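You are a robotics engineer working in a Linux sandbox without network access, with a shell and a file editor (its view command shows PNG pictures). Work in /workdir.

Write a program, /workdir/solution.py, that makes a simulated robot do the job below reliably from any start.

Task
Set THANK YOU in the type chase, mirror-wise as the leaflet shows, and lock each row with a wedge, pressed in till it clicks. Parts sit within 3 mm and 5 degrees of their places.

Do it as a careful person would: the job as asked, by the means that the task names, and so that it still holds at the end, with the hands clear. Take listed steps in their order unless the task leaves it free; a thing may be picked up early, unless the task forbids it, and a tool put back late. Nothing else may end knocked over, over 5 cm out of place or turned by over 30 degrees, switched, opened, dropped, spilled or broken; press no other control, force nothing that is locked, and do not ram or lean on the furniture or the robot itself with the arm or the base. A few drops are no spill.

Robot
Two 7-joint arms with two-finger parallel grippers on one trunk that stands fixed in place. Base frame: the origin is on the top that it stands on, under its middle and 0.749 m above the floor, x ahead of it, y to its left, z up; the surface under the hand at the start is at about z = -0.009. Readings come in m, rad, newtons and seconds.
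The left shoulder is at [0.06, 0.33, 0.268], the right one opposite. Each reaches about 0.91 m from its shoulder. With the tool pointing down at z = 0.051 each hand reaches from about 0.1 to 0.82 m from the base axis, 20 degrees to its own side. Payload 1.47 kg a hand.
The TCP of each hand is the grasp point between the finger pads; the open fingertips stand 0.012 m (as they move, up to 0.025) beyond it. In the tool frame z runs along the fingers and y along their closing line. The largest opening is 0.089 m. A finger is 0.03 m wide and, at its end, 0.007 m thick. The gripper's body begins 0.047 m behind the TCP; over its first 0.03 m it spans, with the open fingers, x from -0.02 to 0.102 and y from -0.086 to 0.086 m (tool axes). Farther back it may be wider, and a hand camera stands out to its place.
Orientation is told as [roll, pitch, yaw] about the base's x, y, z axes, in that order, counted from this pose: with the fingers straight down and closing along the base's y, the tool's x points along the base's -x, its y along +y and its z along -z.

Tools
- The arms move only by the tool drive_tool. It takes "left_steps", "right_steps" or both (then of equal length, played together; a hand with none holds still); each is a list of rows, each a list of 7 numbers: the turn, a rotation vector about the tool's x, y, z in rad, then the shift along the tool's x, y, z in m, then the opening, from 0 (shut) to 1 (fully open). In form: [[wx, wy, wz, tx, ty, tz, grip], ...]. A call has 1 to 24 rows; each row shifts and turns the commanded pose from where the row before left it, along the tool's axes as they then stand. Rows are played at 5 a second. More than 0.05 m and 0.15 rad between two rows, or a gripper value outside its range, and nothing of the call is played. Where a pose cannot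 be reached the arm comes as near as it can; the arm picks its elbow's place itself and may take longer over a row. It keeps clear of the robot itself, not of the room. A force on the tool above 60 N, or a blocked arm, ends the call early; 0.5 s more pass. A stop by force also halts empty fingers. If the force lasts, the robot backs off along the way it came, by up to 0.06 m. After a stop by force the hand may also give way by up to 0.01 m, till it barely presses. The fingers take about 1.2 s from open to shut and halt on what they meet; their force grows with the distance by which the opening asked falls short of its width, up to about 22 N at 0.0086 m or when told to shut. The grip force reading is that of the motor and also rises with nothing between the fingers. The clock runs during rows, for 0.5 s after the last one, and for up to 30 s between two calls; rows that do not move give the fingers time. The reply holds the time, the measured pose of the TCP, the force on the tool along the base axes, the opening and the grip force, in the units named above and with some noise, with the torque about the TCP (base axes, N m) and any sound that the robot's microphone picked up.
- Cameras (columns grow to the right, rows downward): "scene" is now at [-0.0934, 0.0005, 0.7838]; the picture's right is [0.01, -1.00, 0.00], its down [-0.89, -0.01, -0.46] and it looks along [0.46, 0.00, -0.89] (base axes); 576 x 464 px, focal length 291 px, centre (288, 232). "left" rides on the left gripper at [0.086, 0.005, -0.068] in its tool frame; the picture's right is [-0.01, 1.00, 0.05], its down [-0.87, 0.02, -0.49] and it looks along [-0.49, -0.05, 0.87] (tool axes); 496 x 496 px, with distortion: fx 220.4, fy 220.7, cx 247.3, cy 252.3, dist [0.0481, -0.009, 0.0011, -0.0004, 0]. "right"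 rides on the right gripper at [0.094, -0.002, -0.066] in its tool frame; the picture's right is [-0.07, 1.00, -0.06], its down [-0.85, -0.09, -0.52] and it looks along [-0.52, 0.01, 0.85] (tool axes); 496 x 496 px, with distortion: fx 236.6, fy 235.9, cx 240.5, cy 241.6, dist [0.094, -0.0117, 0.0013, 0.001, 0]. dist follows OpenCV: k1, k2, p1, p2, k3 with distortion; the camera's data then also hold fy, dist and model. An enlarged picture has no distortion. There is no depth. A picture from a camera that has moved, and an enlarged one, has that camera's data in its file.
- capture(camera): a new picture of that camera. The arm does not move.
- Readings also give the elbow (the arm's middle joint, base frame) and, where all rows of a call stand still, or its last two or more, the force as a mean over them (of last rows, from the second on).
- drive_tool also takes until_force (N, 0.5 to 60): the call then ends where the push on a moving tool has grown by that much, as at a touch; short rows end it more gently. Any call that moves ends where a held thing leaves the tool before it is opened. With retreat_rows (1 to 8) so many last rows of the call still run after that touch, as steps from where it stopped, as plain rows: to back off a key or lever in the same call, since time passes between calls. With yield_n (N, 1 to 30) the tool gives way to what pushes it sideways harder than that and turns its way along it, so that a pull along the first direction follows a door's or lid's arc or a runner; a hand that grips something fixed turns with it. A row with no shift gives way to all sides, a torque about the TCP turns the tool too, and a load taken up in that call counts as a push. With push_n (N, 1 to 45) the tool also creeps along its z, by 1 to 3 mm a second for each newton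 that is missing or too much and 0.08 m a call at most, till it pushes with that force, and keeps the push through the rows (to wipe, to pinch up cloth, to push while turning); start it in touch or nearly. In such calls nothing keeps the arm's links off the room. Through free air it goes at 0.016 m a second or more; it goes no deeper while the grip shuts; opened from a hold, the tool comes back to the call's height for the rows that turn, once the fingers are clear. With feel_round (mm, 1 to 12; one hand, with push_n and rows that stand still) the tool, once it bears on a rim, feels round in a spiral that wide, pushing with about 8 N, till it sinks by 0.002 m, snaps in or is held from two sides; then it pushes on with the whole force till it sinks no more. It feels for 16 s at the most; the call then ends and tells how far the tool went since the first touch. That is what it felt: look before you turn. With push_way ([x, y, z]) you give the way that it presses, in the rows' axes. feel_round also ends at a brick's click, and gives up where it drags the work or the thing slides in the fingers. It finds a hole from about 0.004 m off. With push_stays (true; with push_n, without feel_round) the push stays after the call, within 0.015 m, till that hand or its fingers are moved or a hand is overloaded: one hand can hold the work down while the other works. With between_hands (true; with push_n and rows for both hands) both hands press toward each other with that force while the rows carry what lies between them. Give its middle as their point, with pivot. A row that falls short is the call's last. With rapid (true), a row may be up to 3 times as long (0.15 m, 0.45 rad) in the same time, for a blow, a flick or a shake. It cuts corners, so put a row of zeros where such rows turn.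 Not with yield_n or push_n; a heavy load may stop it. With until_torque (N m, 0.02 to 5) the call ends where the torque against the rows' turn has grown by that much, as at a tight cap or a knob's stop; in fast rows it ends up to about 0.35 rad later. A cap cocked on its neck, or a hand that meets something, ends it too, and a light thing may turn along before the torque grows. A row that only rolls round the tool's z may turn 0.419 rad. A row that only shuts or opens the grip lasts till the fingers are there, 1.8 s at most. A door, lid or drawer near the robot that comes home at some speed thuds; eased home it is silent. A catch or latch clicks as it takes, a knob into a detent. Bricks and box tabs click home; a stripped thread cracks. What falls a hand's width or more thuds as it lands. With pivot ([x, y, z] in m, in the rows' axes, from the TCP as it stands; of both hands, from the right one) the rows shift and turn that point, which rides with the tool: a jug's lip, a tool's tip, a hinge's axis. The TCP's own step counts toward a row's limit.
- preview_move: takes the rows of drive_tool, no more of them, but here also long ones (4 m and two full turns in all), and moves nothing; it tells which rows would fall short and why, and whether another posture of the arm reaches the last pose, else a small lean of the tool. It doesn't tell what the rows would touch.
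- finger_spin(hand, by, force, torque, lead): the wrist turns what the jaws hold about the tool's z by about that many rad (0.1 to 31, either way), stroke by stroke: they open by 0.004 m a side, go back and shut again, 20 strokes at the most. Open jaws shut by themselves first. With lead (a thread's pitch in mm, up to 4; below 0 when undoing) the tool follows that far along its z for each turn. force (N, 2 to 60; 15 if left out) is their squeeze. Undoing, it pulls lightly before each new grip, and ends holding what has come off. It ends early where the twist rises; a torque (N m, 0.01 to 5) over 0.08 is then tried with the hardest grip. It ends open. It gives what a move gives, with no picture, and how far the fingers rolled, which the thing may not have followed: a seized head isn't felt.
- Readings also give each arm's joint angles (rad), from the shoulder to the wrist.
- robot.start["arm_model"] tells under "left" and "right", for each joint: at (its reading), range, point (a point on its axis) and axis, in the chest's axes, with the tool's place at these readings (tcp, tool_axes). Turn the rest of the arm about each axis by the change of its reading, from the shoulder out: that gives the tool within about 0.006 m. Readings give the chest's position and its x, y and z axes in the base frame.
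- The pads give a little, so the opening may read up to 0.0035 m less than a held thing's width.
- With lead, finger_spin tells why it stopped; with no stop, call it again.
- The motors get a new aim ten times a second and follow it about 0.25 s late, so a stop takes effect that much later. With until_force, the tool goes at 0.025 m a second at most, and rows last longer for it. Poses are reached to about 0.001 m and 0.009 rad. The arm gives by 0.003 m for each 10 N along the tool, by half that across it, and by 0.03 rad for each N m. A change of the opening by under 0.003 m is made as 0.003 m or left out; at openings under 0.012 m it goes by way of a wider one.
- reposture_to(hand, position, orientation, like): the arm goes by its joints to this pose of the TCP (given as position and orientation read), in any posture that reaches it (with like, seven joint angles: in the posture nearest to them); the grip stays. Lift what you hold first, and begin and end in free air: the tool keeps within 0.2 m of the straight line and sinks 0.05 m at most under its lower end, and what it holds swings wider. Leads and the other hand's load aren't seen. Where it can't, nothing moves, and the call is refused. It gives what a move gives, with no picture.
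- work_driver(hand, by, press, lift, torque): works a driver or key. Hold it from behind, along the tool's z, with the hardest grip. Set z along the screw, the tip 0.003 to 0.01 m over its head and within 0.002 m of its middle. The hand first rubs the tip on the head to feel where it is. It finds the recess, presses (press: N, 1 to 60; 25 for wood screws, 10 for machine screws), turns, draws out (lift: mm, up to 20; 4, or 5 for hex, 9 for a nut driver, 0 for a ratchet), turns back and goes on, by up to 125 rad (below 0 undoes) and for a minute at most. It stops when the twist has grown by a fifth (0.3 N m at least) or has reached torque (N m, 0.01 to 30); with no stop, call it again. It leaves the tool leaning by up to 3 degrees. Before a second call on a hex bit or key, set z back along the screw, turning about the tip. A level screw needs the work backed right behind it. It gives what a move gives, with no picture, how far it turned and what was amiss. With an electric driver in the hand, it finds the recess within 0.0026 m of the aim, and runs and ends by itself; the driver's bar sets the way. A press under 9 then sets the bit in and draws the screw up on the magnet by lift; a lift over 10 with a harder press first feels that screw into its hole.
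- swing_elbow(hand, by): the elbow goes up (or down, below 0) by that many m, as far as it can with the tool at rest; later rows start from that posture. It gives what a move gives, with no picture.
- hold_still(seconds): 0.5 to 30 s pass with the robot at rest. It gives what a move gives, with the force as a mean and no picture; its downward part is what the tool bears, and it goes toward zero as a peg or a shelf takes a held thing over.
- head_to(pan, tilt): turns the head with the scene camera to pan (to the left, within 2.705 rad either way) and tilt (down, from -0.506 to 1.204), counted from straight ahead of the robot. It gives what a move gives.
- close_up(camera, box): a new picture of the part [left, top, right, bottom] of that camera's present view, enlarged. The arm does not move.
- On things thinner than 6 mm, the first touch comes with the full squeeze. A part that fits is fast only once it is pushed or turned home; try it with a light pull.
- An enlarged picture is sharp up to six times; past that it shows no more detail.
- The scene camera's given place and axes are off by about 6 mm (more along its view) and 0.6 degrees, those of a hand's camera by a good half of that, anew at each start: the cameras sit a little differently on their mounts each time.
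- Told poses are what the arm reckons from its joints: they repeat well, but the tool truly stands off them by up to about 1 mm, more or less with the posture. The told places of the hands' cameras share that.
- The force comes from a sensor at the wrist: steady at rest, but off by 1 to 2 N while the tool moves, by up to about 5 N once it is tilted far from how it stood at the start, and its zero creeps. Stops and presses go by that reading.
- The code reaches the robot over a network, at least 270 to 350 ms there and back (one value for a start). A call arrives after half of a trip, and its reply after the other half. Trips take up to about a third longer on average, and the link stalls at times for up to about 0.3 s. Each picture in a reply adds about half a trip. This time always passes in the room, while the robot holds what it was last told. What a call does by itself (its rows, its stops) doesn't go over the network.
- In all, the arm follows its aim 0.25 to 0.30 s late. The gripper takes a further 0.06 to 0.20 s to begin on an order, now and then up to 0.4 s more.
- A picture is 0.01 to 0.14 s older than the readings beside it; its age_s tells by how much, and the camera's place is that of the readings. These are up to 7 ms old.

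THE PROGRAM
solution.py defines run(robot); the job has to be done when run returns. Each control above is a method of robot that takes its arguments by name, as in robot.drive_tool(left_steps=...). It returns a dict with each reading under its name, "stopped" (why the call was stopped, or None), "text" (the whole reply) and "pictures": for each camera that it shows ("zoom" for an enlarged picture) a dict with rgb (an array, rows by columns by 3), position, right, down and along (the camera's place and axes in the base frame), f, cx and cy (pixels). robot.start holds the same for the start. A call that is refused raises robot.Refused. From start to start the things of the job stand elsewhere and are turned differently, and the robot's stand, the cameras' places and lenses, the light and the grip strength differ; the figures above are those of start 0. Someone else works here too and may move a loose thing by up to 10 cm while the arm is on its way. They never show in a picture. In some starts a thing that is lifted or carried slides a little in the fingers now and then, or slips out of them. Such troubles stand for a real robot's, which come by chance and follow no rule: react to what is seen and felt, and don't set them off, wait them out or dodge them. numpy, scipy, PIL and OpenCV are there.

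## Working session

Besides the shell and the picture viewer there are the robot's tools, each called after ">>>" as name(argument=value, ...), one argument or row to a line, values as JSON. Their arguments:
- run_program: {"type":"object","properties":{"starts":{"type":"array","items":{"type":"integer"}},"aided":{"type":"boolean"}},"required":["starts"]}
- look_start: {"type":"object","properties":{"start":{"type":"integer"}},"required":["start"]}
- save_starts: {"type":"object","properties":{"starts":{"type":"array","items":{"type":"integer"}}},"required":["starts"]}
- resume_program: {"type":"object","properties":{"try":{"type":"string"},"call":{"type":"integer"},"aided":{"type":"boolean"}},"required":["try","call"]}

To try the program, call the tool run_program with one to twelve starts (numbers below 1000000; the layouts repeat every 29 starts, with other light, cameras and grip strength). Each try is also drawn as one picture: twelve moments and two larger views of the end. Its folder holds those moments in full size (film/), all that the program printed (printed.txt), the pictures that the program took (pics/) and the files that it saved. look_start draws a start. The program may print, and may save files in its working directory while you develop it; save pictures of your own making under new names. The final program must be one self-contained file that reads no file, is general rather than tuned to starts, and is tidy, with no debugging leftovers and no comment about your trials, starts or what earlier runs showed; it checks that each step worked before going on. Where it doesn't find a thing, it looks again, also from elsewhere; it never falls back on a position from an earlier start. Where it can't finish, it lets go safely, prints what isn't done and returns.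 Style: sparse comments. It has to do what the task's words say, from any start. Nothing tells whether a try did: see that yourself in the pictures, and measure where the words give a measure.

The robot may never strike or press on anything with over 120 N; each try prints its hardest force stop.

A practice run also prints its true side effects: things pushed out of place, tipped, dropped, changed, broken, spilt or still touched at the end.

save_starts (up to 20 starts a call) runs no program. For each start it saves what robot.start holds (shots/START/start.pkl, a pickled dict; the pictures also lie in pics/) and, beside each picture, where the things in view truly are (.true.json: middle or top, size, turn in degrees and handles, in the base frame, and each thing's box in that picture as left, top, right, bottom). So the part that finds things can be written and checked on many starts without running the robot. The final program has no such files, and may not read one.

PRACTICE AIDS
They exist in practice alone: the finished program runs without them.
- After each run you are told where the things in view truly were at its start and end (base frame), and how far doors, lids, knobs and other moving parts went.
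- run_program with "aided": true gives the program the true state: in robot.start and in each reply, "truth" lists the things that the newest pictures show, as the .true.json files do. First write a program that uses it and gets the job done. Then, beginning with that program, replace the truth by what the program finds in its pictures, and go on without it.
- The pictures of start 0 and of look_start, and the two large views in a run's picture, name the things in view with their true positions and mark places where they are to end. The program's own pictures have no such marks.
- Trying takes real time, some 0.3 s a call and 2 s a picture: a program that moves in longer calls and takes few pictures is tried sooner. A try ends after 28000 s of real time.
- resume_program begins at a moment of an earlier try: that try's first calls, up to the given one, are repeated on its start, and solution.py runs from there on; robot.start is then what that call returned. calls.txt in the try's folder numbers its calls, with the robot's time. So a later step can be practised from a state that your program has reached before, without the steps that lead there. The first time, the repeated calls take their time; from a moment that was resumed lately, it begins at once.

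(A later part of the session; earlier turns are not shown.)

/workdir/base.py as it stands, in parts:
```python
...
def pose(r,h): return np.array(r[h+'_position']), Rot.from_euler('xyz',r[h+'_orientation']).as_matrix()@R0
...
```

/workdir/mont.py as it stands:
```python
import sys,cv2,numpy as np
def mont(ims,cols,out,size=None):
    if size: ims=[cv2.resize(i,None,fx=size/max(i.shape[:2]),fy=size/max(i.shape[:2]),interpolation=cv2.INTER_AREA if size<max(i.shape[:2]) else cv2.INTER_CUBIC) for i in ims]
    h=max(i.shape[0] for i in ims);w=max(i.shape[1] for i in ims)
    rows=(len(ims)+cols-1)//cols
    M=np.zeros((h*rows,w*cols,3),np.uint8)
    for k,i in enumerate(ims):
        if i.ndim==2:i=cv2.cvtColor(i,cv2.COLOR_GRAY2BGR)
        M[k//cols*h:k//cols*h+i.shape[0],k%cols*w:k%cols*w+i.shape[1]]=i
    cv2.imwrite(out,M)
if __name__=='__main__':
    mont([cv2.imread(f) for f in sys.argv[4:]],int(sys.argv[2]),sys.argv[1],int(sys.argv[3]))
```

View /tmp/m.png

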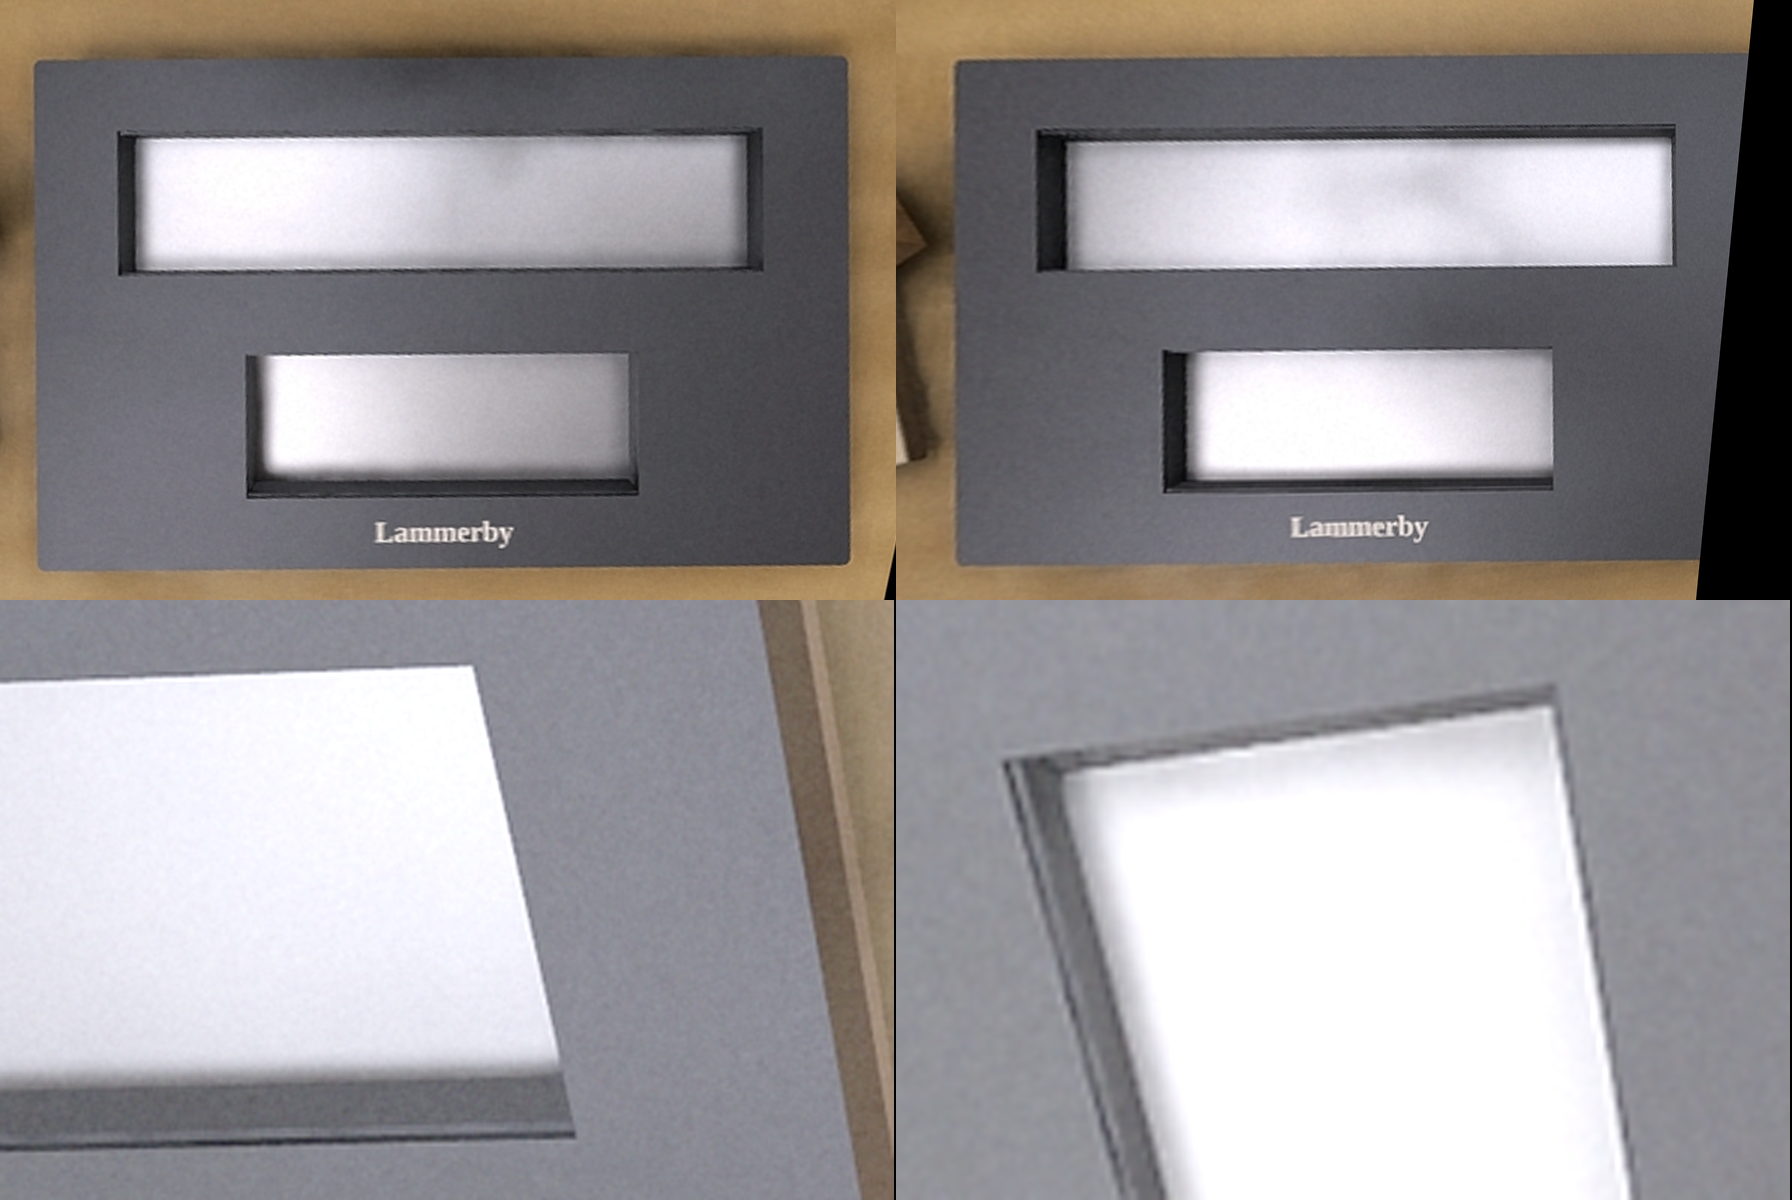

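```bash
mkdir -p /workdir/src && cd /workdir && cat > src/a_head.py <<'E'
"""Sets THANK YOU mirror-wise in the type chase and locks each row with a wedge."""
import functools
import itertools

import cv2
import numpy as np
from scipy import ndimage
from scipy.spatial.transform import Rotation

MM = 0.001
EX, EY, EZ = np.eye(3)
DOWN = np.diag([-1.0, 1.0, -1.0])
SIDE = {"left": 1, "right": -1}
OTHER = {"left": "right", "right": "left"}


class Trouble(Exception):
    """A step did not work out; the caller looks again and retries."""


# ---------------------------------------------------------------- geometry

def rot(w):
    return cv2.Rodrigues(np.asarray(w, float))[0]


def rotvec(R):
    return Rotation.from_matrix(R).as_rotvec()


def unit(v):
    v = np.asarray(v, float)
    return v / (np.linalg.norm(v, axis=-1, keepdims=True) + 1e-12)


def wrap(a):
    return (a + np.pi) % (2 * np.pi) - np.pi


def swing(a, b):
    """The shortest rotation vector that takes direction a to direction b."""
    axis = np.cross(a, b)
    return unit(axis) * np.arctan2(np.linalg.norm(axis), np.dot(a, b))


class Pose:
    def __init__(self, p=(0, 0, 0), R=np.eye(3)):
        self.p, self.R = np.array(p, float), np.array(R, float)

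    def __mul__(self, other):
        return Pose(self(other.p), self.R @ other.R)

    def __call__(self, points):
        return np.asarray(points, float) @ self.R.T + self.p

    def local(self, points):
        return (np.asarray(points, float) - self.p) @ self.R

    def inv(self):
        return Pose(-self.p @ self.R, self.R.T)

    def moved(self, shift=(0, 0, 0), turn=(0, 0, 0)):
        return Pose(self.p + shift, rot(turn) @ self.R)

    def turned_about(self, point, turn):
        return Pose(point + rot(turn) @ (self.p - point), rot(turn) @ self.R)

    @property
    def yaw(self):
        return np.arctan2(self.R[1, 0], self.R[0, 0])


class Box:
    def __init__(self, pose, half):
        self.pose, self.half = pose, np.array(half, float)

    def distance(self, points):
        d = np.abs(self.pose.local(points)) - self.half
        return np.linalg.norm(np.maximum(d, 0), axis=-1) + np.minimum(d.max(-1), 0)

    def corners(self):
        return self.pose(np.array(list(itertools.product((-1, 1), repeat=3))) * self.half)

    def hides(self, points, eye):
        start = self.pose.local(points)
        ray = self.pose.local(eye) - start + 1e-12
        a, b = (-self.half - start) / ray, (self.half - start) / ray
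        enter, leave = np.minimum(a, b).max(-1), np.maximum(a, b).min(-1)
        return (enter < leave) & (leave > 0) & (enter < 1)
E
cat > /tmp/fitmodel.py <<'E'
import pickle,sys
sys.path.insert(0,'/workdir')
exec(open('/workdir/src/a_head.py').read())
from scipy.optimize import least_squares
from mont import mont
np.set_printoptions(precision=3,suppress=True,linewidth=160)
L=pickle.load(open('/workdir/runs/006_start0/log.pkl','rb'))
def campose(c): 
    R=np.stack([c['right'],c['down'],c['along']],1);u,_,v=np.linalg.svd(R);return Pose(c['position'],u@v)
def proj(c,cam,P):
    d=cam.local(P);return d[...,:2]/d[...,2:]*c['f']+[c['cx']-.5,c['cy']-.5]
def opp(rgb):
    l=np.log(rgb.astype(np.float32)+20)
    return l@np.array([[1/3,1,.5],[1/3,-1,.5],[1/3,0,-1]],np.float32)
def search(img,u,n,rng,pol=None):
    k=np.arange(-rng,rng+.01,.25)
    g=(u[:,None]+k[None,:,None]*n[:,None]).astype(np.float32)
    a=cv2.remap(img,g[...,0],g[...,1],cv2.INTER_CUBIC);d=a[:,4:]-a[:,:-4];k=k[2:-2]
    r=np.linalg.norm(d,axis=-1)
    if pol is not None: r=np.where(pol[:,None]==0,r,d[...,0]*pol[:,None])
    i=r.argmax(1);ok=(i>0)&(i<len(k)-1)&(u.min(1)>6)&(u.max(1)<490)
    return u+k[i][:,None]*n,ok
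ch=[l for l in L if l['tag']=='chase']
t=np.linspace(.06,.94,30)
def pts(m):
    out=[]
    for j,(x0,x1,y0,y1,z) in enumerate([(-102,102,-m[0],m[0],0),(*m[1:5],0),(*m[5:9],0),(*m[1:5],-m[9]),(*m[5:9],-m[9])]):
        c=np.array([[x0,y0,z],[x1,y0,z],[x1,y1,z],[x0,y1,z]])
        for i in range(4):
            a,b=c[i],c[(i+1)%4];out.append((a+t[:,None]*(b-a),np.tile(np.cross(EZ,unit(b-a)),(30,1)),np.full(30,j)))
    return [np.concatenate(o) for o in zip(*out)]
x=np.r_[np.zeros(6),273,-77,7.5,-88,1.034,64,-80.4,80.4,7.5,43,-48.8,48.8,-48.5,-13,10]
def model(x,l):
    cam=campose(l['pic'])*Pose(x[:3]*MM,rot(np.radians(x[3:6])));T=Pose(x[6:9]*MM,rot([0,0,np.radians(x[9])]))
    P,N,J=pts(x[11:]);return cam,T(P*MM*x[10]),N@T.R.T,J
for rng in (8,5,3,2,2,2):
    obs=[]
    for l in ch:
        cam,P,N,J=model(x,l);u=proj(l['pic'],cam,P);tn=unit(proj(l['pic'],cam,P+np.cross(N,EZ)*1e-4)-u);n=tn[:,::-1]*[1,-1]
        n*=np.sign(((proj(l['pic'],cam,P+N*1e-4)-u)*n).sum(1))[:,None]
        face=(unit(cam.p-P)*N).sum(1)
        pol=np.where(J==0,0,np.where((J>2)|(face<0),1,-1))
        v,ok=search(cv2.GaussianBlur(opp(l['pic']['rgb']),(0,0),.7),u,n,rng,pol)
        ok&=np.where(J==0,(face>0)|(face<-.3),np.where(J>2,face>.15,(face<-.02)|(face>.15)))
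        obs.append((v,n,ok,J,face))
    def res(x): return np.concatenate([((proj(l['pic'],*model(x,l)[:2])-v)*n).sum(1)[ok] for l,(v,n,ok,J,face) in zip(ch,obs)])
    r=least_squares(res,x,loss='cauchy',f_scale=rng/4);x=r.x;print(x,np.median(abs(r.fun)))
# free camera per view
def res2(y):
    o=[]
    for i,(l,(v,n,ok,J,face)) in enumerate(zip(ch,obs)):
        z=np.r_[y[10+6*i:16+6*i],x[6:11],y[:10]];o.append(((proj(l['pic'],*model(z,l)[:2])-v)*n).sum(1)[ok])
    return np.concatenate(o)
r=least_squares(res2,np.r_[x[11:],np.tile(x[:6],6)],loss='cauchy',f_scale=.3);print(r.x[:10],np.median(abs(r.fun)));print(r.x[10:].reshape(-1,6))
J=np.concatenate([o[3][o[2]] for o in obs]);F=np.concatenate([o[4][o[2]] for o in obs])
for j in range(3): print(j,np.median(r.fun[(J==j)&(F>0)]),np.median(r.fun[(J==j)&(F<0)]))
# glyphs
truth={t['name']:t for t in L[0]['truth']}
for l in L:
    for t_ in l['truth']: truth[t_['name']]=t_
ims=[]
for l in [l for l in L if len(l['tag'])==1][::2]:
    tr=truth[f"letter {l['tag']} block"];cam=campose(l['pic'])
    if l['cam']=='right':cam=cam*Pose(x[:3]*MM,rot(np.radians(x[3:6])))
    T=Pose([*tr['centre'][:2],.0232],rot([0,0,np.radians(tr['yaw'])]));s=x[10]
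    Y,X=np.meshgrid(np.arange(22,-22,-.1),np.arange(-22,22,.1),indexing='ij')
    for it in range(4):
        u=proj(l['pic'],cam,T(np.stack([X,Y,0*X],-1)*s*MM)).astype(np.float32)
        im=cv2.remap(l['pic']['rgb'],u[...,0],u[...,1],cv2.INTER_LINEAR);f=cv2.GaussianBlur(im.astype(np.float32),(0,0),.7)
        m=((f[...,0]+f[...,1]-1.6*f[...,2]<62)&(f[...,1]-f[...,2]<12)).astype(np.uint8)
        lab,nl=ndimage.label(m);k=np.bincount(lab[100:340,100:340].ravel())[1:].argmax()+1;m=(lab==k).astype(np.uint8)
        cs,_=cv2.findContours(m,cv2.RETR_LIST,cv2.CHAIN_APPROX_NONE);cs=[c for c in cs if cv2.contourArea(c)>500]
        Q=np.concatenate(cs)[:,0]*[.1,-.1]+[-22,22]
        angs=np.radians(np.arange(-3,3,.05));k=0 if l['tag'] in 'ou' else 1
        a=min(angs,key=lambda a:np.ptp(Q@rot([0,0,a])[:2,k]))
        Q2=Q@rot([0,0,a])[:2,:2];c=(Q2.max(0)+Q2.min(0))/2
        T=T*Pose([0,0,0],rot([0,0,a]))*Pose([*(c*s*MM),0])
    print(l['tag'],np.ptp(Q2,axis=0)+.1,[ (cv2.approxPolyDP(c,2.2,True)[:,0]*[.1,-.1]+[-22,22]).round(1).tolist() for c in cs])
    ims.append(im[...,::-1])
mont(ims,4,'/tmp/m.png')
E
python3 /tmp/fitmodel.py
```

```text
[ -1.096  -4.395  23.176  -0.494  -0.112  -0.83  272.876 -77.384   6.049 -86.915   0.907  63.909 -81.299  80.392   8.327  44.887 -49.387  48.584 -46.919
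 -11.419  10.038] 0.6447596047687674
[ -0.916   3.849  -0.438   0.148   0.052  -1.003 272.794 -77.388   7.079 -86.611   1.038  64.061 -81.328  80.504  10.005  45.607 -49.626  48.719 -45.775
 -10.489  10.113] 0.2828652665443347
[ -0.711   6.529 -10.617   0.207   0.053  -0.969 272.795 -77.381   7.575 -86.638   1.093  64.038 -81.31   80.501  10.303  45.624 -49.686  48.716 -45.624
 -10.409  10.057] 0.23859668306482404
[ -0.729   6.847 -11.719   0.227   0.075  -1.019 272.794 -77.377   7.461 -86.581   1.1    64.025 -81.275  80.478  10.331  45.518 -49.687  48.704 -45.483
 -10.474   9.929] 0.20222591303679302
[ -0.76    6.571 -10.231   0.244   0.067  -0.992 272.802 -77.379   7.326 -86.61    1.092  64.011 -81.265  80.456  10.331  45.458 -49.675  48.684 -45.441
 -10.485   9.85 ] 0.21849736785964471
[ -0.763   6.489 -10.021   0.237   0.07   -1.001 272.804 -77.376   7.3   -86.603   1.091  64.013 -81.26   80.46   10.334  45.443 -49.674  48.692 -45.435
 -10.494   9.847] 0.2402078119468285
[ 64.005 -81.256  80.468  10.427  45.432 -49.61   48.788 -45.401 -10.489   9.834] 0.10232596865679673
[[ -1.545   6.491  -9.975   0.228   0.215  -0.915]
 [ -1.349   5.878 -10.215   0.096   0.183  -0.936]
 [ -1.133   6.523 -10.012   0.214   0.163  -0.965]
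 [ -1.259   6.534 -10.124   0.272   0.185  -0.927]
 [  0.276   5.806 -10.088   0.058  -0.143  -1.091]
 [  0.835   5.596 -10.384   0.     -0.293  -1.065]]
0 -0.007455083250827064 nan
1 -0.003997443100549886 0.022707215963307097
2 0.027740301065458675 0.005098057991487659
a [28.9 30.1] [[[0.2, 4.7], [1.0, 3.9], [2.1, 1.4], [3.0, -2.6], [-1.4, -2.8], [-2.4, -2.5], [-2.2, 0.9], [-0.7, 3.7]], [[-4.0, 14.9], [-14.4, -14.8], [-8.0, -14.9], [-6.0, -10.2], [-5.3, -10.1], [-4.0, -9.2], [5.1, -9.2], [5.7, -9.5], [6.4, -10.7], [8.0, -14.9], [14.2, -14.9], [14.2, -13.4], [3.9, 14.9]]]
n [26.1 29.9] [[[-12.8, 14.9], [-12.9, -14.8], [-5.5, -14.9], [5.3, 2.5], [5.7, 2.7], [6.2, 2.4], [6.4, 2.7], [6.7, 0.8], [6.7, -14.8], [12.8, -14.9], [12.9, 14.8], [5.6, 14.9], [-6.4, -4.0], [-6.7, -3.5], [-6.7, 14.8]]]
k [27.5 30.1] [[[-13.6, 14.9], [-13.7, 14.5], [-1.4, 3.1], [-2.3, 1.1], [-13.6, -14.9], [-6.1, -14.9], [1.7, -4.0], [3.7, -1.7], [4.7, -2.2], [7.3, -4.9], [7.4, -14.7], [13.6, -14.8], [13.6, 14.8], [7.3, 14.8], [7.4, 5.7], [6.8, 4.9], [5.3, 5.7], [-4.9, 14.9]]]
u [21.1 29.9] [[[-10.3, 14.9], [-10.5, -4.5], [-10.0, -7.5], [-8.5, -10.6], [-6.1, -13.0], [-3.4, -14.4], [0.9, -14.9], [2.9, -14.6], [6.0, -13.1], [8.4, -10.7], [9.7, -8.3], [10.3, -6.1], [10.4, 14.7], [4.7, 14.7], [4.5, -5.6], [3.8, -6.9], [2.7, -7.9], [1.4, -8.5], [-0.9, -8.6], [-2.9, -7.8], [-3.7, -7.0], [-3.7, -6.2], [-4.2, -5.9], [-4.5, -5.1], [-4.8, 14.7]]]
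t [22.3 29.2] [[[-10.9, 14.5], [-11.0, 8.5], [-3.6, 8.3], [-3.3, 8.0], [-3.3, -14.4], [2.7, -14.5], [3.2, 7.8], [3.8, 8.2], [5.4, 8.3], [11.0, 8.2], [11.1, 14.1], [10.5, 14.4], [6.5, 14.6]]]
h [23.9 29.1] [[[-11.8, 14.4], [-11.8, -14.3], [-5.8, -14.4], [-5.6, -3.2], [1.9, -3.0], [5.5, -3.4], [5.7, -14.3], [11.7, -14.4], [11.7, 14.5], [5.7, 14.4], [5.6, 3.8], [4.7, 3.1], [-4.1, 3.1], [-4.8, 3.3], [-5.2, 3.9], [-5.3, 3.6], [-5.0, 3.5], [-5.5, 3.2], [-5.8, 5.1], [-5.8, 14.3]]]
y [29.5 29.1] [[[-14.6, 14.4], [-14.0, 13.0], [-4.0, -0.9], [-4.2, -1.8], [-3.1, -2.9], [-3.1, -14.3], [2.9, -14.4], [3.1, -2.6], [4.1, -1.7], [3.9, -0.9], [14.7, 14.3], [7.4, 14.4], [1.3, 6.1], [0.4, 5.5], [-0.5, 5.6], [-1.8, 6.8], [-7.2, 14.3]]]
o [21.3 29. ] [[[-0.3, 8.3], [1.5, 8.1], [2.9, 7.3], [4.0, 6.0], [4.5, 4.3], [4.3, -5.4], [2.9, -7.4], [0.6, -8.4], [-1.5, -8.3], [-2.7, -7.7], [-4.3, -5.6], [-4.6, -4.0], [-4.5, 4.1], [-4.2, 5.6], [-2.7, 7.5], [-1.6, 8.1]], [[-0.9, 14.4], [-3.7, 13.9], [-5.7, 12.9], [-8.8, 10.0], [-10.1, 7.4], [-10.6, 4.4], [-10.6, -4.5], [-10.1, -7.6], [-8.6, -10.4], [-7.2, -11.9], [-3.7, -14.0], [0.7, -14.5], [3.7, -14.0], [6.5, -12.5], [8.7, -10.3], [10.0, -7.7], [10.5, -5.2], [10.6, 4.2], [10.0, 7.6], [8.6, 10.3], [6.5, 12.4], [3.3, 14.0]]]
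numpy/_core/fromnumeric.py:3860: RuntimeWarning: Mean of empty slice.
  return _methods._mean(a, axis=axis, dtype=dtype,
numpy/_core/_methods.py:144: RuntimeWarning: invalid value encountered in scalar divide
  ret = ret.dtype.type(ret / rcount)
```

```bash
cd /workdir
cat > src/b_shapes.py <<'E'


# ---------------------------------------------------------------- the things (mm, before scaling)

ROWS = ("THANK", "YOU")
WEDGE = "wedge"
WIDTH = dict(T=26, H=27.5, A=32, N=29, K=30.5, Y=33.5, O=25, U=24, wedge=14)
LENGTH, BODY, RELIEF = 34.0, 21.0, 2.4
WEDGE_HEIGHT, TAPER_HEIGHT, TAPER_FOOT = 20.0, 7.0, 10.0
CHASE = (204.0, 128.0, 16.0)
SLOTS = ((-81.25, 80.47, 27.95), (-49.65, 48.75, -27.95))  # left end, right end, middle line
SLOT_WIDTH, SLOT_DEPTH = 35.0, 10.0
LEAFLET = (420.0, 193.0, 265.0)
EITHER_WAY = ("H", "N", "O", WEDGE)


def mirrored(half):
    return half + [(-x, y) for x, y in half[::-1] if x]


def arc(radius, y, start, end):
    return [(radius * np.cos(a), y + radius * np.sin(a)) for a in np.radians(np.linspace(start, end, 10))]


# Outlines with the raised face on their left.
GLYPHS = {
    "T": [mirrored([(3.1, -15), (3.1, 8.8), (11.5, 8.8), (11.5, 15)])],
    "H": [mirrored([(6.05, -3.1), (6.05, -15), (12.25, -15), (12.25, 15), (6.05, 15), (6.05, 3.1)])],
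    "A": [mirrored([(5.9, -9.1), (8, -15), (14.5, -15), (4, 15)]), [(0, 7.6), (3.7, -3), (-3.7, -3)]],
    "N": [[(-13, 15), (-13, -15), (-5.6, -15), (6.8, 5), (6.8, -15), (13, -15), (13, 15), (5.6, 15), (-6.8, -5),
           (-6.8, 15)]],
    "K": [[(-13.75, 15), (-0.9, 3.1), (-13.75, -15), (-6.1, -15), (3.7, -1.2), (7.55, -4.7), (7.55, -15),
           (13.75, -15), (13.75, 15), (7.55, 15), (7.55, 3.6), (-4.8, 15)]],
    "Y": [mirrored([(3.1, -15), (3.1, -2.2), (15.25, 15), (7.6, 15), (0, 4.4)])],
    "O": [arc(11, 4, 0, 180) + arc(11, -4, 180, 360), arc(4.8, 4, 180, 0) + arc(4.8, -4, 360, 180)],
    "U": [[(-10.5, 15)] + arc(10.5, -4.5, 180, 360) + [(10.5, 15), (4.6, 15)] + arc(4.5, -4.3, 360, 180)
          + [(-4.6, 15)]],
}


def sides(ring):
    ring = np.array(ring, float)
    return zip(ring, np.roll(ring, -1, axis=0))


@functools.cache
def glyph_mask(letter):
    mask = np.zeros((200, 200), np.uint8)
    return cv2.fillPoly(mask, [np.round((np.array(r) * 4 + 100) * 16).astype(np.int32) for r in GLYPHS[letter]],
                        1, shift=4)


def on_glyph(letter, xy):
    i = np.clip(np.round(xy * 4 + 100), 0, 199).astype(int)
    return glyph_mask(letter)[i[..., 1], i[..., 0]] > 0


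class Shape:
    """Points along a thing's edges, with the faces that must be turned to a camera for each to show."""

    def __init__(self, kind, scale):
        self.kind, self.scale, self.edges = kind, scale, []
        self.spacing = {"chase": 2.5, "leaflet": 12.0}.get(kind, 1.3)
        if kind == "chase":
            self.build_chase()
        elif kind == "leaflet":
            w, d, h = LEAFLET
            for a, b in sides([(-w / 2, 0, 0), (w / 2, 0, 0), (w / 2, d, h), (-w / 2, d, h)]):
                self.edge(a, b, EZ, EZ)
        elif kind == WEDGE:
            w, h = WIDTH[kind] / 2, WEDGE_HEIGHT / 2
            self.prism(mirrored([(TAPER_FOOT / 2, -h), (w, TAPER_HEIGHT - h), (w, h)]))
            self.half = np.array([w, LENGTH / 2, h]) * scale * MM
        else:
            self.build_block()
        points, self.along, self.face1, self.face2, self.lighter, both = map(np.array, zip(*self.edges))
        self.points, self.both = points * scale * MM, both.astype(bool)

    def edge(self, a, b, face1, face2, lighter=(0, 0, 0), both=False):
        a, b = np.array(a, float), np.array(b, float)
        n = max(1, round(np.linalg.norm(b - a) / self.spacing))
        self.edges += [(a + (b - a) * (i + 0.5) / n, unit(b - a), face1, face2, lighter, both) for i in range(n)]

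    def prism(self, section):
        ring = [(x, 0, z) for x, z in section]
        normals = [np.cross(EY, unit(b - a)) for a, b in sides(ring)]
        end = EY * LENGTH / 2
        for i, (a, b) in enumerate(sides(ring)):
            self.edge(a + end, b + end, normals[i], EY)
            self.edge(a - end, b - end, normals[i], -EY)
            if normals[i] @ normals[i - 1] < 0.9:
                self.edge(a - end, a + end, normals[i], normals[i - 1])
            else:
                self.edge(a - end, a + end, normals[i], -normals[i - 1], both=True)
                self.edge(a - end, a + end, -normals[i], normals[i - 1], both=True)

    def build_block(self):
        w, h = WIDTH[self.kind] / 2, (BODY + RELIEF) / 2
        self.half = np.array([w, LENGTH / 2, h]) * self.scale * MM
        self.prism(mirrored([(w, -h), (w, h - RELIEF)]))
        for ring in GLYPHS[self.kind]:
            for a, b in sides([(x, y, h) for x, y in ring]):
                out = np.cross(unit(b - a), EZ)
                self.edge(a, b, EZ, -out, out, True)
                self.edge(a - RELIEF * EZ, b - RELIEF * EZ, EZ, out, out, True)

    def build_chase(self):
        x, y = CHASE[0] / 2, CHASE[1] / 2
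        for a, b in sides([(-x, -y, 0), (x, -y, 0), (x, y, 0), (-x, y, 0)]):
            self.edge(a, b, EZ, EZ)
        for left, right, middle in SLOTS:
            low, high = middle - SLOT_WIDTH / 2, middle + SLOT_WIDTH / 2
            for a, b in sides([(left, low, 0), (right, low, 0), (right, high, 0), (left, high, 0)]):
                inward = np.cross(EZ, unit(b - a))
                self.edge(a, b, EZ, -inward, inward, True)
                self.edge(a, b, EZ, inward - 0.15 * EZ, -inward, True)
                self.edge(a - SLOT_DEPTH * EZ, b - SLOT_DEPTH * EZ, EZ, inward, inward, True)

    def visible(self, pose, eye, covers=()):
        ray = pose.local(eye) - self.points
        a, b = (ray * self.face1).sum(1) > 0, (ray * self.face2).sum(1) > 0
        seen = np.where(self.both, a & b, a | b)
        if self.kind in GLYPHS:
            rise = (self.half[2] - self.points[:, 2]) / np.maximum(ray[:, 2], 1e-6)
            for share in (0.5, 1.0):
                xy = (self.points + ray * rise[:, None] * share + self.lighter * 0.4 * MM)[:, :2]
                seen &= ~((rise > 1e-6) & on_glyph(self.kind, xy / (self.scale * MM)))
        world = pose(self.points)
        for box in covers:
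            seen &= ~box.hides(world, eye)
        return seen


@functools.cache
def shape_of(kind, scale=1.0):
    return Shape(kind, scale)
E
cat > src/c_vision.py <<'E'


# ---------------------------------------------------------------- pictures

OPPONENT = np.array([[1 / 3, 1, 0.5], [1 / 3, -1, 0.5], [1 / 3, 0, -1]], np.float32)


def camera_pose(picture):
    u, _, v = np.linalg.svd(np.stack([picture[k] for k in ("right", "down", "along")], 1))
    return Pose(picture["position"], u @ v)


def sample(image, uv):
    flat = np.ascontiguousarray(uv, np.float32).reshape(len(uv), -1, 2)
    out = cv2.remap(image, flat, None, cv2.INTER_LINEAR, borderMode=cv2.BORDER_REPLICATE)
    return out.reshape(uv.shape[:-1] + image.shape[2:])


class View:
    """A picture without distortion, and where it was taken from."""

    def __init__(self, rgb, pose, f, centre, valid=None):
        self.rgb, self.pose, self.f, self.centre = rgb, pose, f, np.array(centre, float)
        self.valid = np.ones(rgb.shape[:2], bool) if valid is None else valid
        self.log = np.log(rgb.astype(np.float32) + 12)
        self.cache = {}

    def project(self, points):
        d = self.pose.local(points)
        return d[..., :2] / np.maximum(d[..., 2:], 1e-3) * self.f + self.centre

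    def rays(self, uv):
        xy = (np.asarray(uv, float) - self.centre) / self.f
        return np.concatenate([xy, np.ones_like(xy[..., :1])], -1) @ self.pose.R.T

    def ground(self, uv, z):
        ray = self.rays(uv)
        return self.pose.p + ray * (z - self.pose.p[2]) / ray[..., 2:]

    def pixel(self, point):
        return max(self.pose.local(point)[2], 0.02) / self.f

    def shows(self, uv, margin=3):
        size = np.array(self.rgb.shape[1::-1])
        i = np.clip(uv, 0, size - 1).astype(int)
        return ((uv >= margin) & (uv < size - 1 - margin)).all(-1) & self.valid[i[..., 1], i[..., 0]]

    def smooth(self, sigma):
        sigma = max(0.8, round(sigma * 2) / 2)
        if sigma not in self.cache:
            self.cache[sigma] = cv2.GaussianBlur(self.log @ OPPONENT, (0, 0), sigma)
        return self.cache[sigma]

    def edges(self, sigma):
        """Edge direction as (cos 2a, sin 2a), fading to zero where there is only grain."""
        key = ("edges", round(sigma * 2))
        if key not in self.cache:
            gx, gy = (cv2.Scharr(self.smooth(sigma), -1, *d) / 32 for d in ((1, 0), (0, 1)))
            xx, yy, xy = (gx * gx).sum(-1), (gy * gy).sum(-1), (gx * gy).sum(-1)
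            floor = max(5 * np.percentile((xx + yy)[self.valid][::7], 40), (0.018 / max(sigma, 0.8)) ** 2)
            self.cache[key] = np.dstack([xx - yy, 2 * xy]) / (xx + yy + np.float32(floor))[..., None]
        return self.cache[key]

    def trace(self, shape, pose, covers=()):
        """The shown edge points: in the room, in the picture, their normals there, and their lighter side."""
        points = pose(shape.points)
        uv = self.project(points)
        keep = shape.visible(pose, self.pose.p, covers) & self.shows(uv)
        points, uv = points[keep], uv[keep]
        normal = unit(self.project(points + shape.along[keep] @ pose.R.T * 1e-4) - uv)[:, ::-1] * (1, -1)
        lighter = self.project(points + shape.lighter[keep] @ pose.R.T * 1e-4) - uv
        return points, uv, normal, np.sign(np.round((lighter * normal).sum(1), 9))

    def measure(self, shape, pose, reach, covers=()):
        """Searches across each edge point for the picture's edge. Offsets are in pixels."""
        points, uv, normal, lighter = self.trace(shape, pose, covers)
        if len(points) < 12:
            return None
        step = max(0.5, reach / self.pixel(points.mean(0)) / 7)
        k = np.arange(-9, 10)
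        profile = sample(self.smooth(step * 0.7), uv[:, None] + normal[:, None] * (k * step)[:, None])
        slope = profile[:, 2:] - profile[:, :-2]
        strength = np.linalg.norm(slope, axis=-1)
        signed = slope @ np.float32([1, 0, 0] if shape.kind == "chase" else [0.7, 0.4, 0.8]) * lighter[:, None]
        strength = np.where(lighter[:, None] == 0, strength, np.maximum(signed, 0))
        inner = strength[:, 1:-1]
        peaks = inner * (inner >= strength[:, :-2]) * (inner >= strength[:, 2:])
        best = (np.sqrt(peaks) * np.exp(-0.5 * (k[2:-2] / 6) ** 2)).argmax(1)
        rows = np.arange(len(best))
        a, b, c = (strength[rows, best + i] for i in range(3))
        offset = (k[2:-2][best] + np.clip(0.5 * (a - c) / (a - 2 * b + c - 1e-9), -1, 1)) * step
        peak = peaks[rows, best]
        return points, uv, normal, offset, peak ** 2 / (peak ** 2 + 0.04 ** 2), step

    def gradient(self, points, normal):
        """How the picture of each point moves along its normal as the point moves."""
        d = self.pose.local(points)
        g = np.column_stack([normal, -(normal * d[:, :2]).sum(1) / d[:, 2]]) * self.f / d[:, 2:]
        return g @ self.pose.R.T

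    def support(self, shape, pose, covers=()):
        """How well the picture bears a pose out: near 1 for a match, near 0 for none."""
        points, uv, normal, _ = self.trace(shape, pose, covers)
        if len(points) < 25:
            return 0.0
        sigma = float(np.clip(0.2 * MM / self.pixel(points.mean(0)), 0.8, 1.5))
        field = sample(self.edges(sigma), uv[:, None] + normal[:, None] * sigma * np.array([[-1], [0], [1]]))
        wanted = np.column_stack([normal[:, 0] ** 2 - normal[:, 1] ** 2, 2 * normal[:, 0] * normal[:, 1]])
        agree = (field * wanted[:, None]).sum(-1)
        return float(np.maximum(3 * agree - 2 * np.linalg.norm(field, axis=-1), 0).max(1).mean())


def overhead(views, low, high, z, pixel):
    """The views of one standpoint, redrawn as if the camera looked straight down."""
    eye = views[0].pose.p
    size = np.round((np.array(high) - low) / pixel).astype(int)
    f, centre = (eye[2] - z) / pixel, np.array([high[1] - eye[1], high[0] - eye[0]]) / pixel
    pose = Pose(eye, np.stack([-EY, -EX, -EZ], 1))
    v, u = np.indices(size)
    points = np.dstack([high[0] - v * pixel, high[1] - u * pixel, np.full(size, z)])
    rgb, valid = None, np.zeros(size, bool)
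    for view in views:
        uv = view.project(points)
        shown = view.shows(uv, 1)
        if not shown.any():
            continue
        shrink = pixel / view.pixel(points[shown].mean(0))
        drawn = sample(cv2.GaussianBlur(view.rgb, (0, 0), 0.35 * shrink) if shrink > 1.3 else view.rgb, uv)
        rgb = drawn if rgb is None else np.where(shown[..., None], drawn, rgb)
        valid |= shown
    if rgb is None:
        raise Trouble("the place is out of the picture")
    return View(rgb, pose, f, centre, valid)


# How far a fit may stray from its first guess: shifts in m, then turns in rad, along the base axes.
FREE = np.array([0.01, 0.01, 0.01, 0.3, 0.3, 0.3])
FLAT = np.array([0.01, 0.01, 0.01, 1e-5, 1e-5, 0.3])
SLIDING = np.array([0.01, 0.01, 1e-6, 1e-5, 1e-5, 0.3])


def refine(shape, guess, views, reach=2.5 * MM, freedom=FREE, covers=()):
    """Fits a pose to the edges in the views. Gives the pose and its support."""
    pose = guess
    for share in (1, 1, 0.6, 0.6, 0.35, 0.2):
        found = [(v, m) for v in views if (m := v.measure(shape, pose, reach * share, covers)) is not None]
        if not found:
            return guess, 0.0
        rows, offsets, weights = [], [], []
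        for view, (points, _, normal, offset, weight, step) in found:
            g = view.gradient(points, normal)
            rows.append(np.hstack([g, np.cross(points - pose.p, g)]) / (2 * step))
            offsets.append(offset / (2 * step))
            weights.append(weight)
        J, offset, weight = np.vstack(rows) * freedom, np.concatenate(offsets), np.concatenate(weights)
        strayed = np.r_[pose.p - guess.p, rotvec(pose.R @ guess.R.T)] / freedom
        change = np.zeros(6)
        for softness in (6, 2, 1, 1):
            w = 0.3 * weight / (1 + (offset - J @ change) ** 2 / softness) ** 2
            change = np.linalg.solve((J.T * w) @ J + np.eye(6), (J.T * w) @ offset - strayed)
        pose = pose.moved(*np.split(change * freedom, 2))
    return pose, float(np.mean([v.support(shape, pose, covers) for v, _ in found]))


def sweep(shape, view, poses, span, step, covers=(), keep=3):
    """Slides each pose over a level grid and gives those that meet the picture's edges best."""
    pixel = view.pixel(poses[0].p)
    key = ("sweep", round(2 * step / pixel))
    if key not in view.cache:
        field = view.edges(float(np.clip(0.3 * step / pixel, 0.8, 2)))
        view.cache[key] = cv2.GaussianBlur(field, (0, 0), 0.55 * step / pixel)
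    ticks = np.arange(-round(span / step), round(span / step) + 1) * step
    shifts = np.array([(x, y, 0) for x in ticks for y in ticks])
    results = []
    for pose in poses:
        _, uv, normal, _ = view.trace(shape, pose, covers)
        if len(uv) < 20:
            continue
        uv, normal = uv[::2].astype(np.float32), normal[::2]
        moves = (view.project(pose.p + shifts) - view.project(pose.p)).astype(np.float32)
        wanted = np.float32([normal[:, 0] ** 2 - normal[:, 1] ** 2, 2 * normal[:, 0] * normal[:, 1]]).T
        score = sample(view.cache[key], moves[:, None] + uv).reshape(len(moves), -1) @ wanted.ravel() / (len(uv) + 8)
        results.append((score.max(), pose.moved(shifts[score.argmax()])))
    return [pose for _, pose in sorted(results, key=lambda r: -r[0])[:keep]]


def best_fit(shape, guesses, views, **options):
    return max((refine(shape, g, views, **options) for g in guesses), key=lambda r: r[1], default=(None, 0.0))
E
cat > build.sh <<'E'
#!/bin/bash
cd /workdir; cat src/*.py > lib.py; cat lib.py "$@" > solution.py
E
chmod +x build.sh; ./build.sh
cat > dv.py <<'E'
import pickle,glob,sys,time
from lib import *
from mont import mont
np.set_printoptions(precision=2,suppress=True,linewidth=170)
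def load(f): return pickle.load(open(f if f.endswith('pkl') else f'/workdir/runs/{f}/log.pkl','rb'))
def V(l):
    c=l['pic'];return View(c['rgb'],camera_pose(c),c['f'],(c['cx']-.5,c['cy']-.5))
def draw(view,items,k=1,img=None):
    im=cv2.resize(view.rgb[...,::-1],None,fx=k,fy=k,interpolation=cv2.INTER_CUBIC) if img is None else img
    for it in items:
        sh,pose=it[:2]
        _,uv,_,_=view.trace(sh,pose,it[3] if len(it)>3 else ())
        for u in uv: cv2.circle(im,tuple(np.round(((u+.5)*k-.5)*8).astype(int)),5,(0,255,0),-1,cv2.LINE_AA,3)
        if len(it)>2 and it[2]: cv2.putText(im,it[2],tuple(np.clip(view.project(pose.p)*k+[-20,-25],12,np.array(im.shape[1::-1])-40).astype(int)),0,.5,(255,255,0),1,cv2.LINE_AA)
    return im
def tilt(p): return np.degrees(np.arccos(np.clip(p.R[2,2],-1,1)))
E
cat > /tmp/a.py <<'E'
import sys;sys.path.insert(0,'/workdir')
from dv import *
import lib
L=load('006_start0');truth={t['name']:t for l in L for t in l['truth']}
for body,rel in ((20,3.4),(20.4,3),(21,2.4),(21.4,2),(22,1.4)):
  lib.BODY,lib.RELIEF=body,rel;ims=[];o=[]
  for l in [l for l in L if len(l['tag'])==1]:
    tr=truth[f"letter {l['tag']} block"];v=V(l);sh=Shape(l['tag'].upper(),1.034)
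    t=time.time()
    g=sweep(sh,v,[Pose(tr['centre'],rot(EZ*np.radians(tr['yaw'])))],.008,.0015)
    p,s=refine(sh,g[0],[v]);o.append((s,tilt(p),p.p[2]*1000,time.time()-t));ims.append(draw(v,[(sh,p)]))
  print(body,rel);print(np.array(o).T)
  if body==21: mont(ims[1::2]+ims[0:8:2],4,'/tmp/m.png')
E
python3 /tmp/a.py
```

```text
20 3.4
[[ 0.89  0.93  0.94  0.9   0.91  0.89  0.92  0.85  0.93  0.84  0.93  0.91  0.92  0.87  0.85  0.91]
 [ 0.37  0.25  0.42  0.58  0.54  0.46  0.18  0.54  0.95  2.4   1.16  0.83  0.47  0.34  2.1   0.68]
 [11.84  9.48 11.45  7.71 11.2   7.87 11.3   7.78 15.69 13.33 15.78 12.29 15.68 13.2  15.75 13.3 ]
 [ 0.08  0.05  0.05  0.05  0.05  0.05  0.05  0.05  0.05  0.05  0.05  0.05  0.05  0.05  0.05  0.05]]
20.4 3
[[ 0.89  0.93  0.94  0.89  0.91  0.88  0.92  0.86  0.93  0.85  0.93  0.9   0.92  0.88  0.91  0.91]
 [ 0.66  0.11  0.23  0.43  0.72  0.23  0.15  0.23  1.07  0.45  1.14  0.7   0.83  0.14  2.1   0.44]
 [11.5   8.58 11.22  8.19 10.96  8.66 11.05  8.1  15.41 12.54 15.49 12.25 15.38 12.7  15.32 12.72]
 [ 0.06  0.05  0.05  0.05  0.06  0.05  0.05  0.05  0.05  0.05  0.05  0.04  0.04  0.05  0.05  0.05]]
21 2.4
[[ 0.89  0.93  0.94  0.9   0.91  0.88  0.92  0.85  0.93  0.85  0.89  0.9   0.92  0.88  0.77  0.91]
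 [ 1.27  0.63  0.34  0.79  1.2   0.61  0.46  0.41  1.53  0.66  1.21  0.73  1.45  0.28  4.3   0.39]
 [10.98  8.2  10.84  7.64 10.55  7.9  10.69  8.08 14.98 11.71 15.11 11.85 14.9  12.07 15.26 11.87]
 [ 0.05  0.05  0.04  0.05  0.05  0.05  0.05  0.05  0.05  0.05  0.05  0.05  0.05  0.05  0.05  0.05]]
21.4 2
[[ 0.89  0.91  0.94  0.89  0.91  0.87  0.92  0.84  0.93  0.83  0.89  0.89  0.92  0.88  0.74  0.9 ]
 [ 2.21  1.15  0.66  0.97  1.66  0.9   1.3   0.9   1.95  2.49  1.33  0.83  2.02  0.61  5.42  0.7 ]
 [10.66  8.33 10.57  6.95 10.27  7.19 10.4   8.17 14.67 10.88 14.86 11.14 14.62 11.5  15.27 10.78]
 [ 0.05  0.05  0.05  0.05  0.05  0.05  0.05  0.05  0.05  0.05  0.05  0.05  0.05  0.05  0.05  0.05]]
22 1.4
[[ 0.89  0.87  0.94  0.85  0.9   0.81  0.92  0.82  0.93  0.78  0.93  0.82  0.9   0.84  0.73  0.84]
 [ 3.57  1.77  2.15  1.31  2.65  1.17  4.05  0.97  2.41  2.52  1.72  1.08  2.2   1.01  5.44  1.12]
 [10.22  7.88 10.17  6.04  9.86  5.47 10.07  5.7  14.13  9.36 14.4  10.17 14.02 10.66 14.74  9.66]
 [ 0.05  0.05  0.04  0.05  0.05  0.05  0.05  0.05  0.05  0.05  0.05  0.05  0.05  0.05  0.05  0.05]]
```

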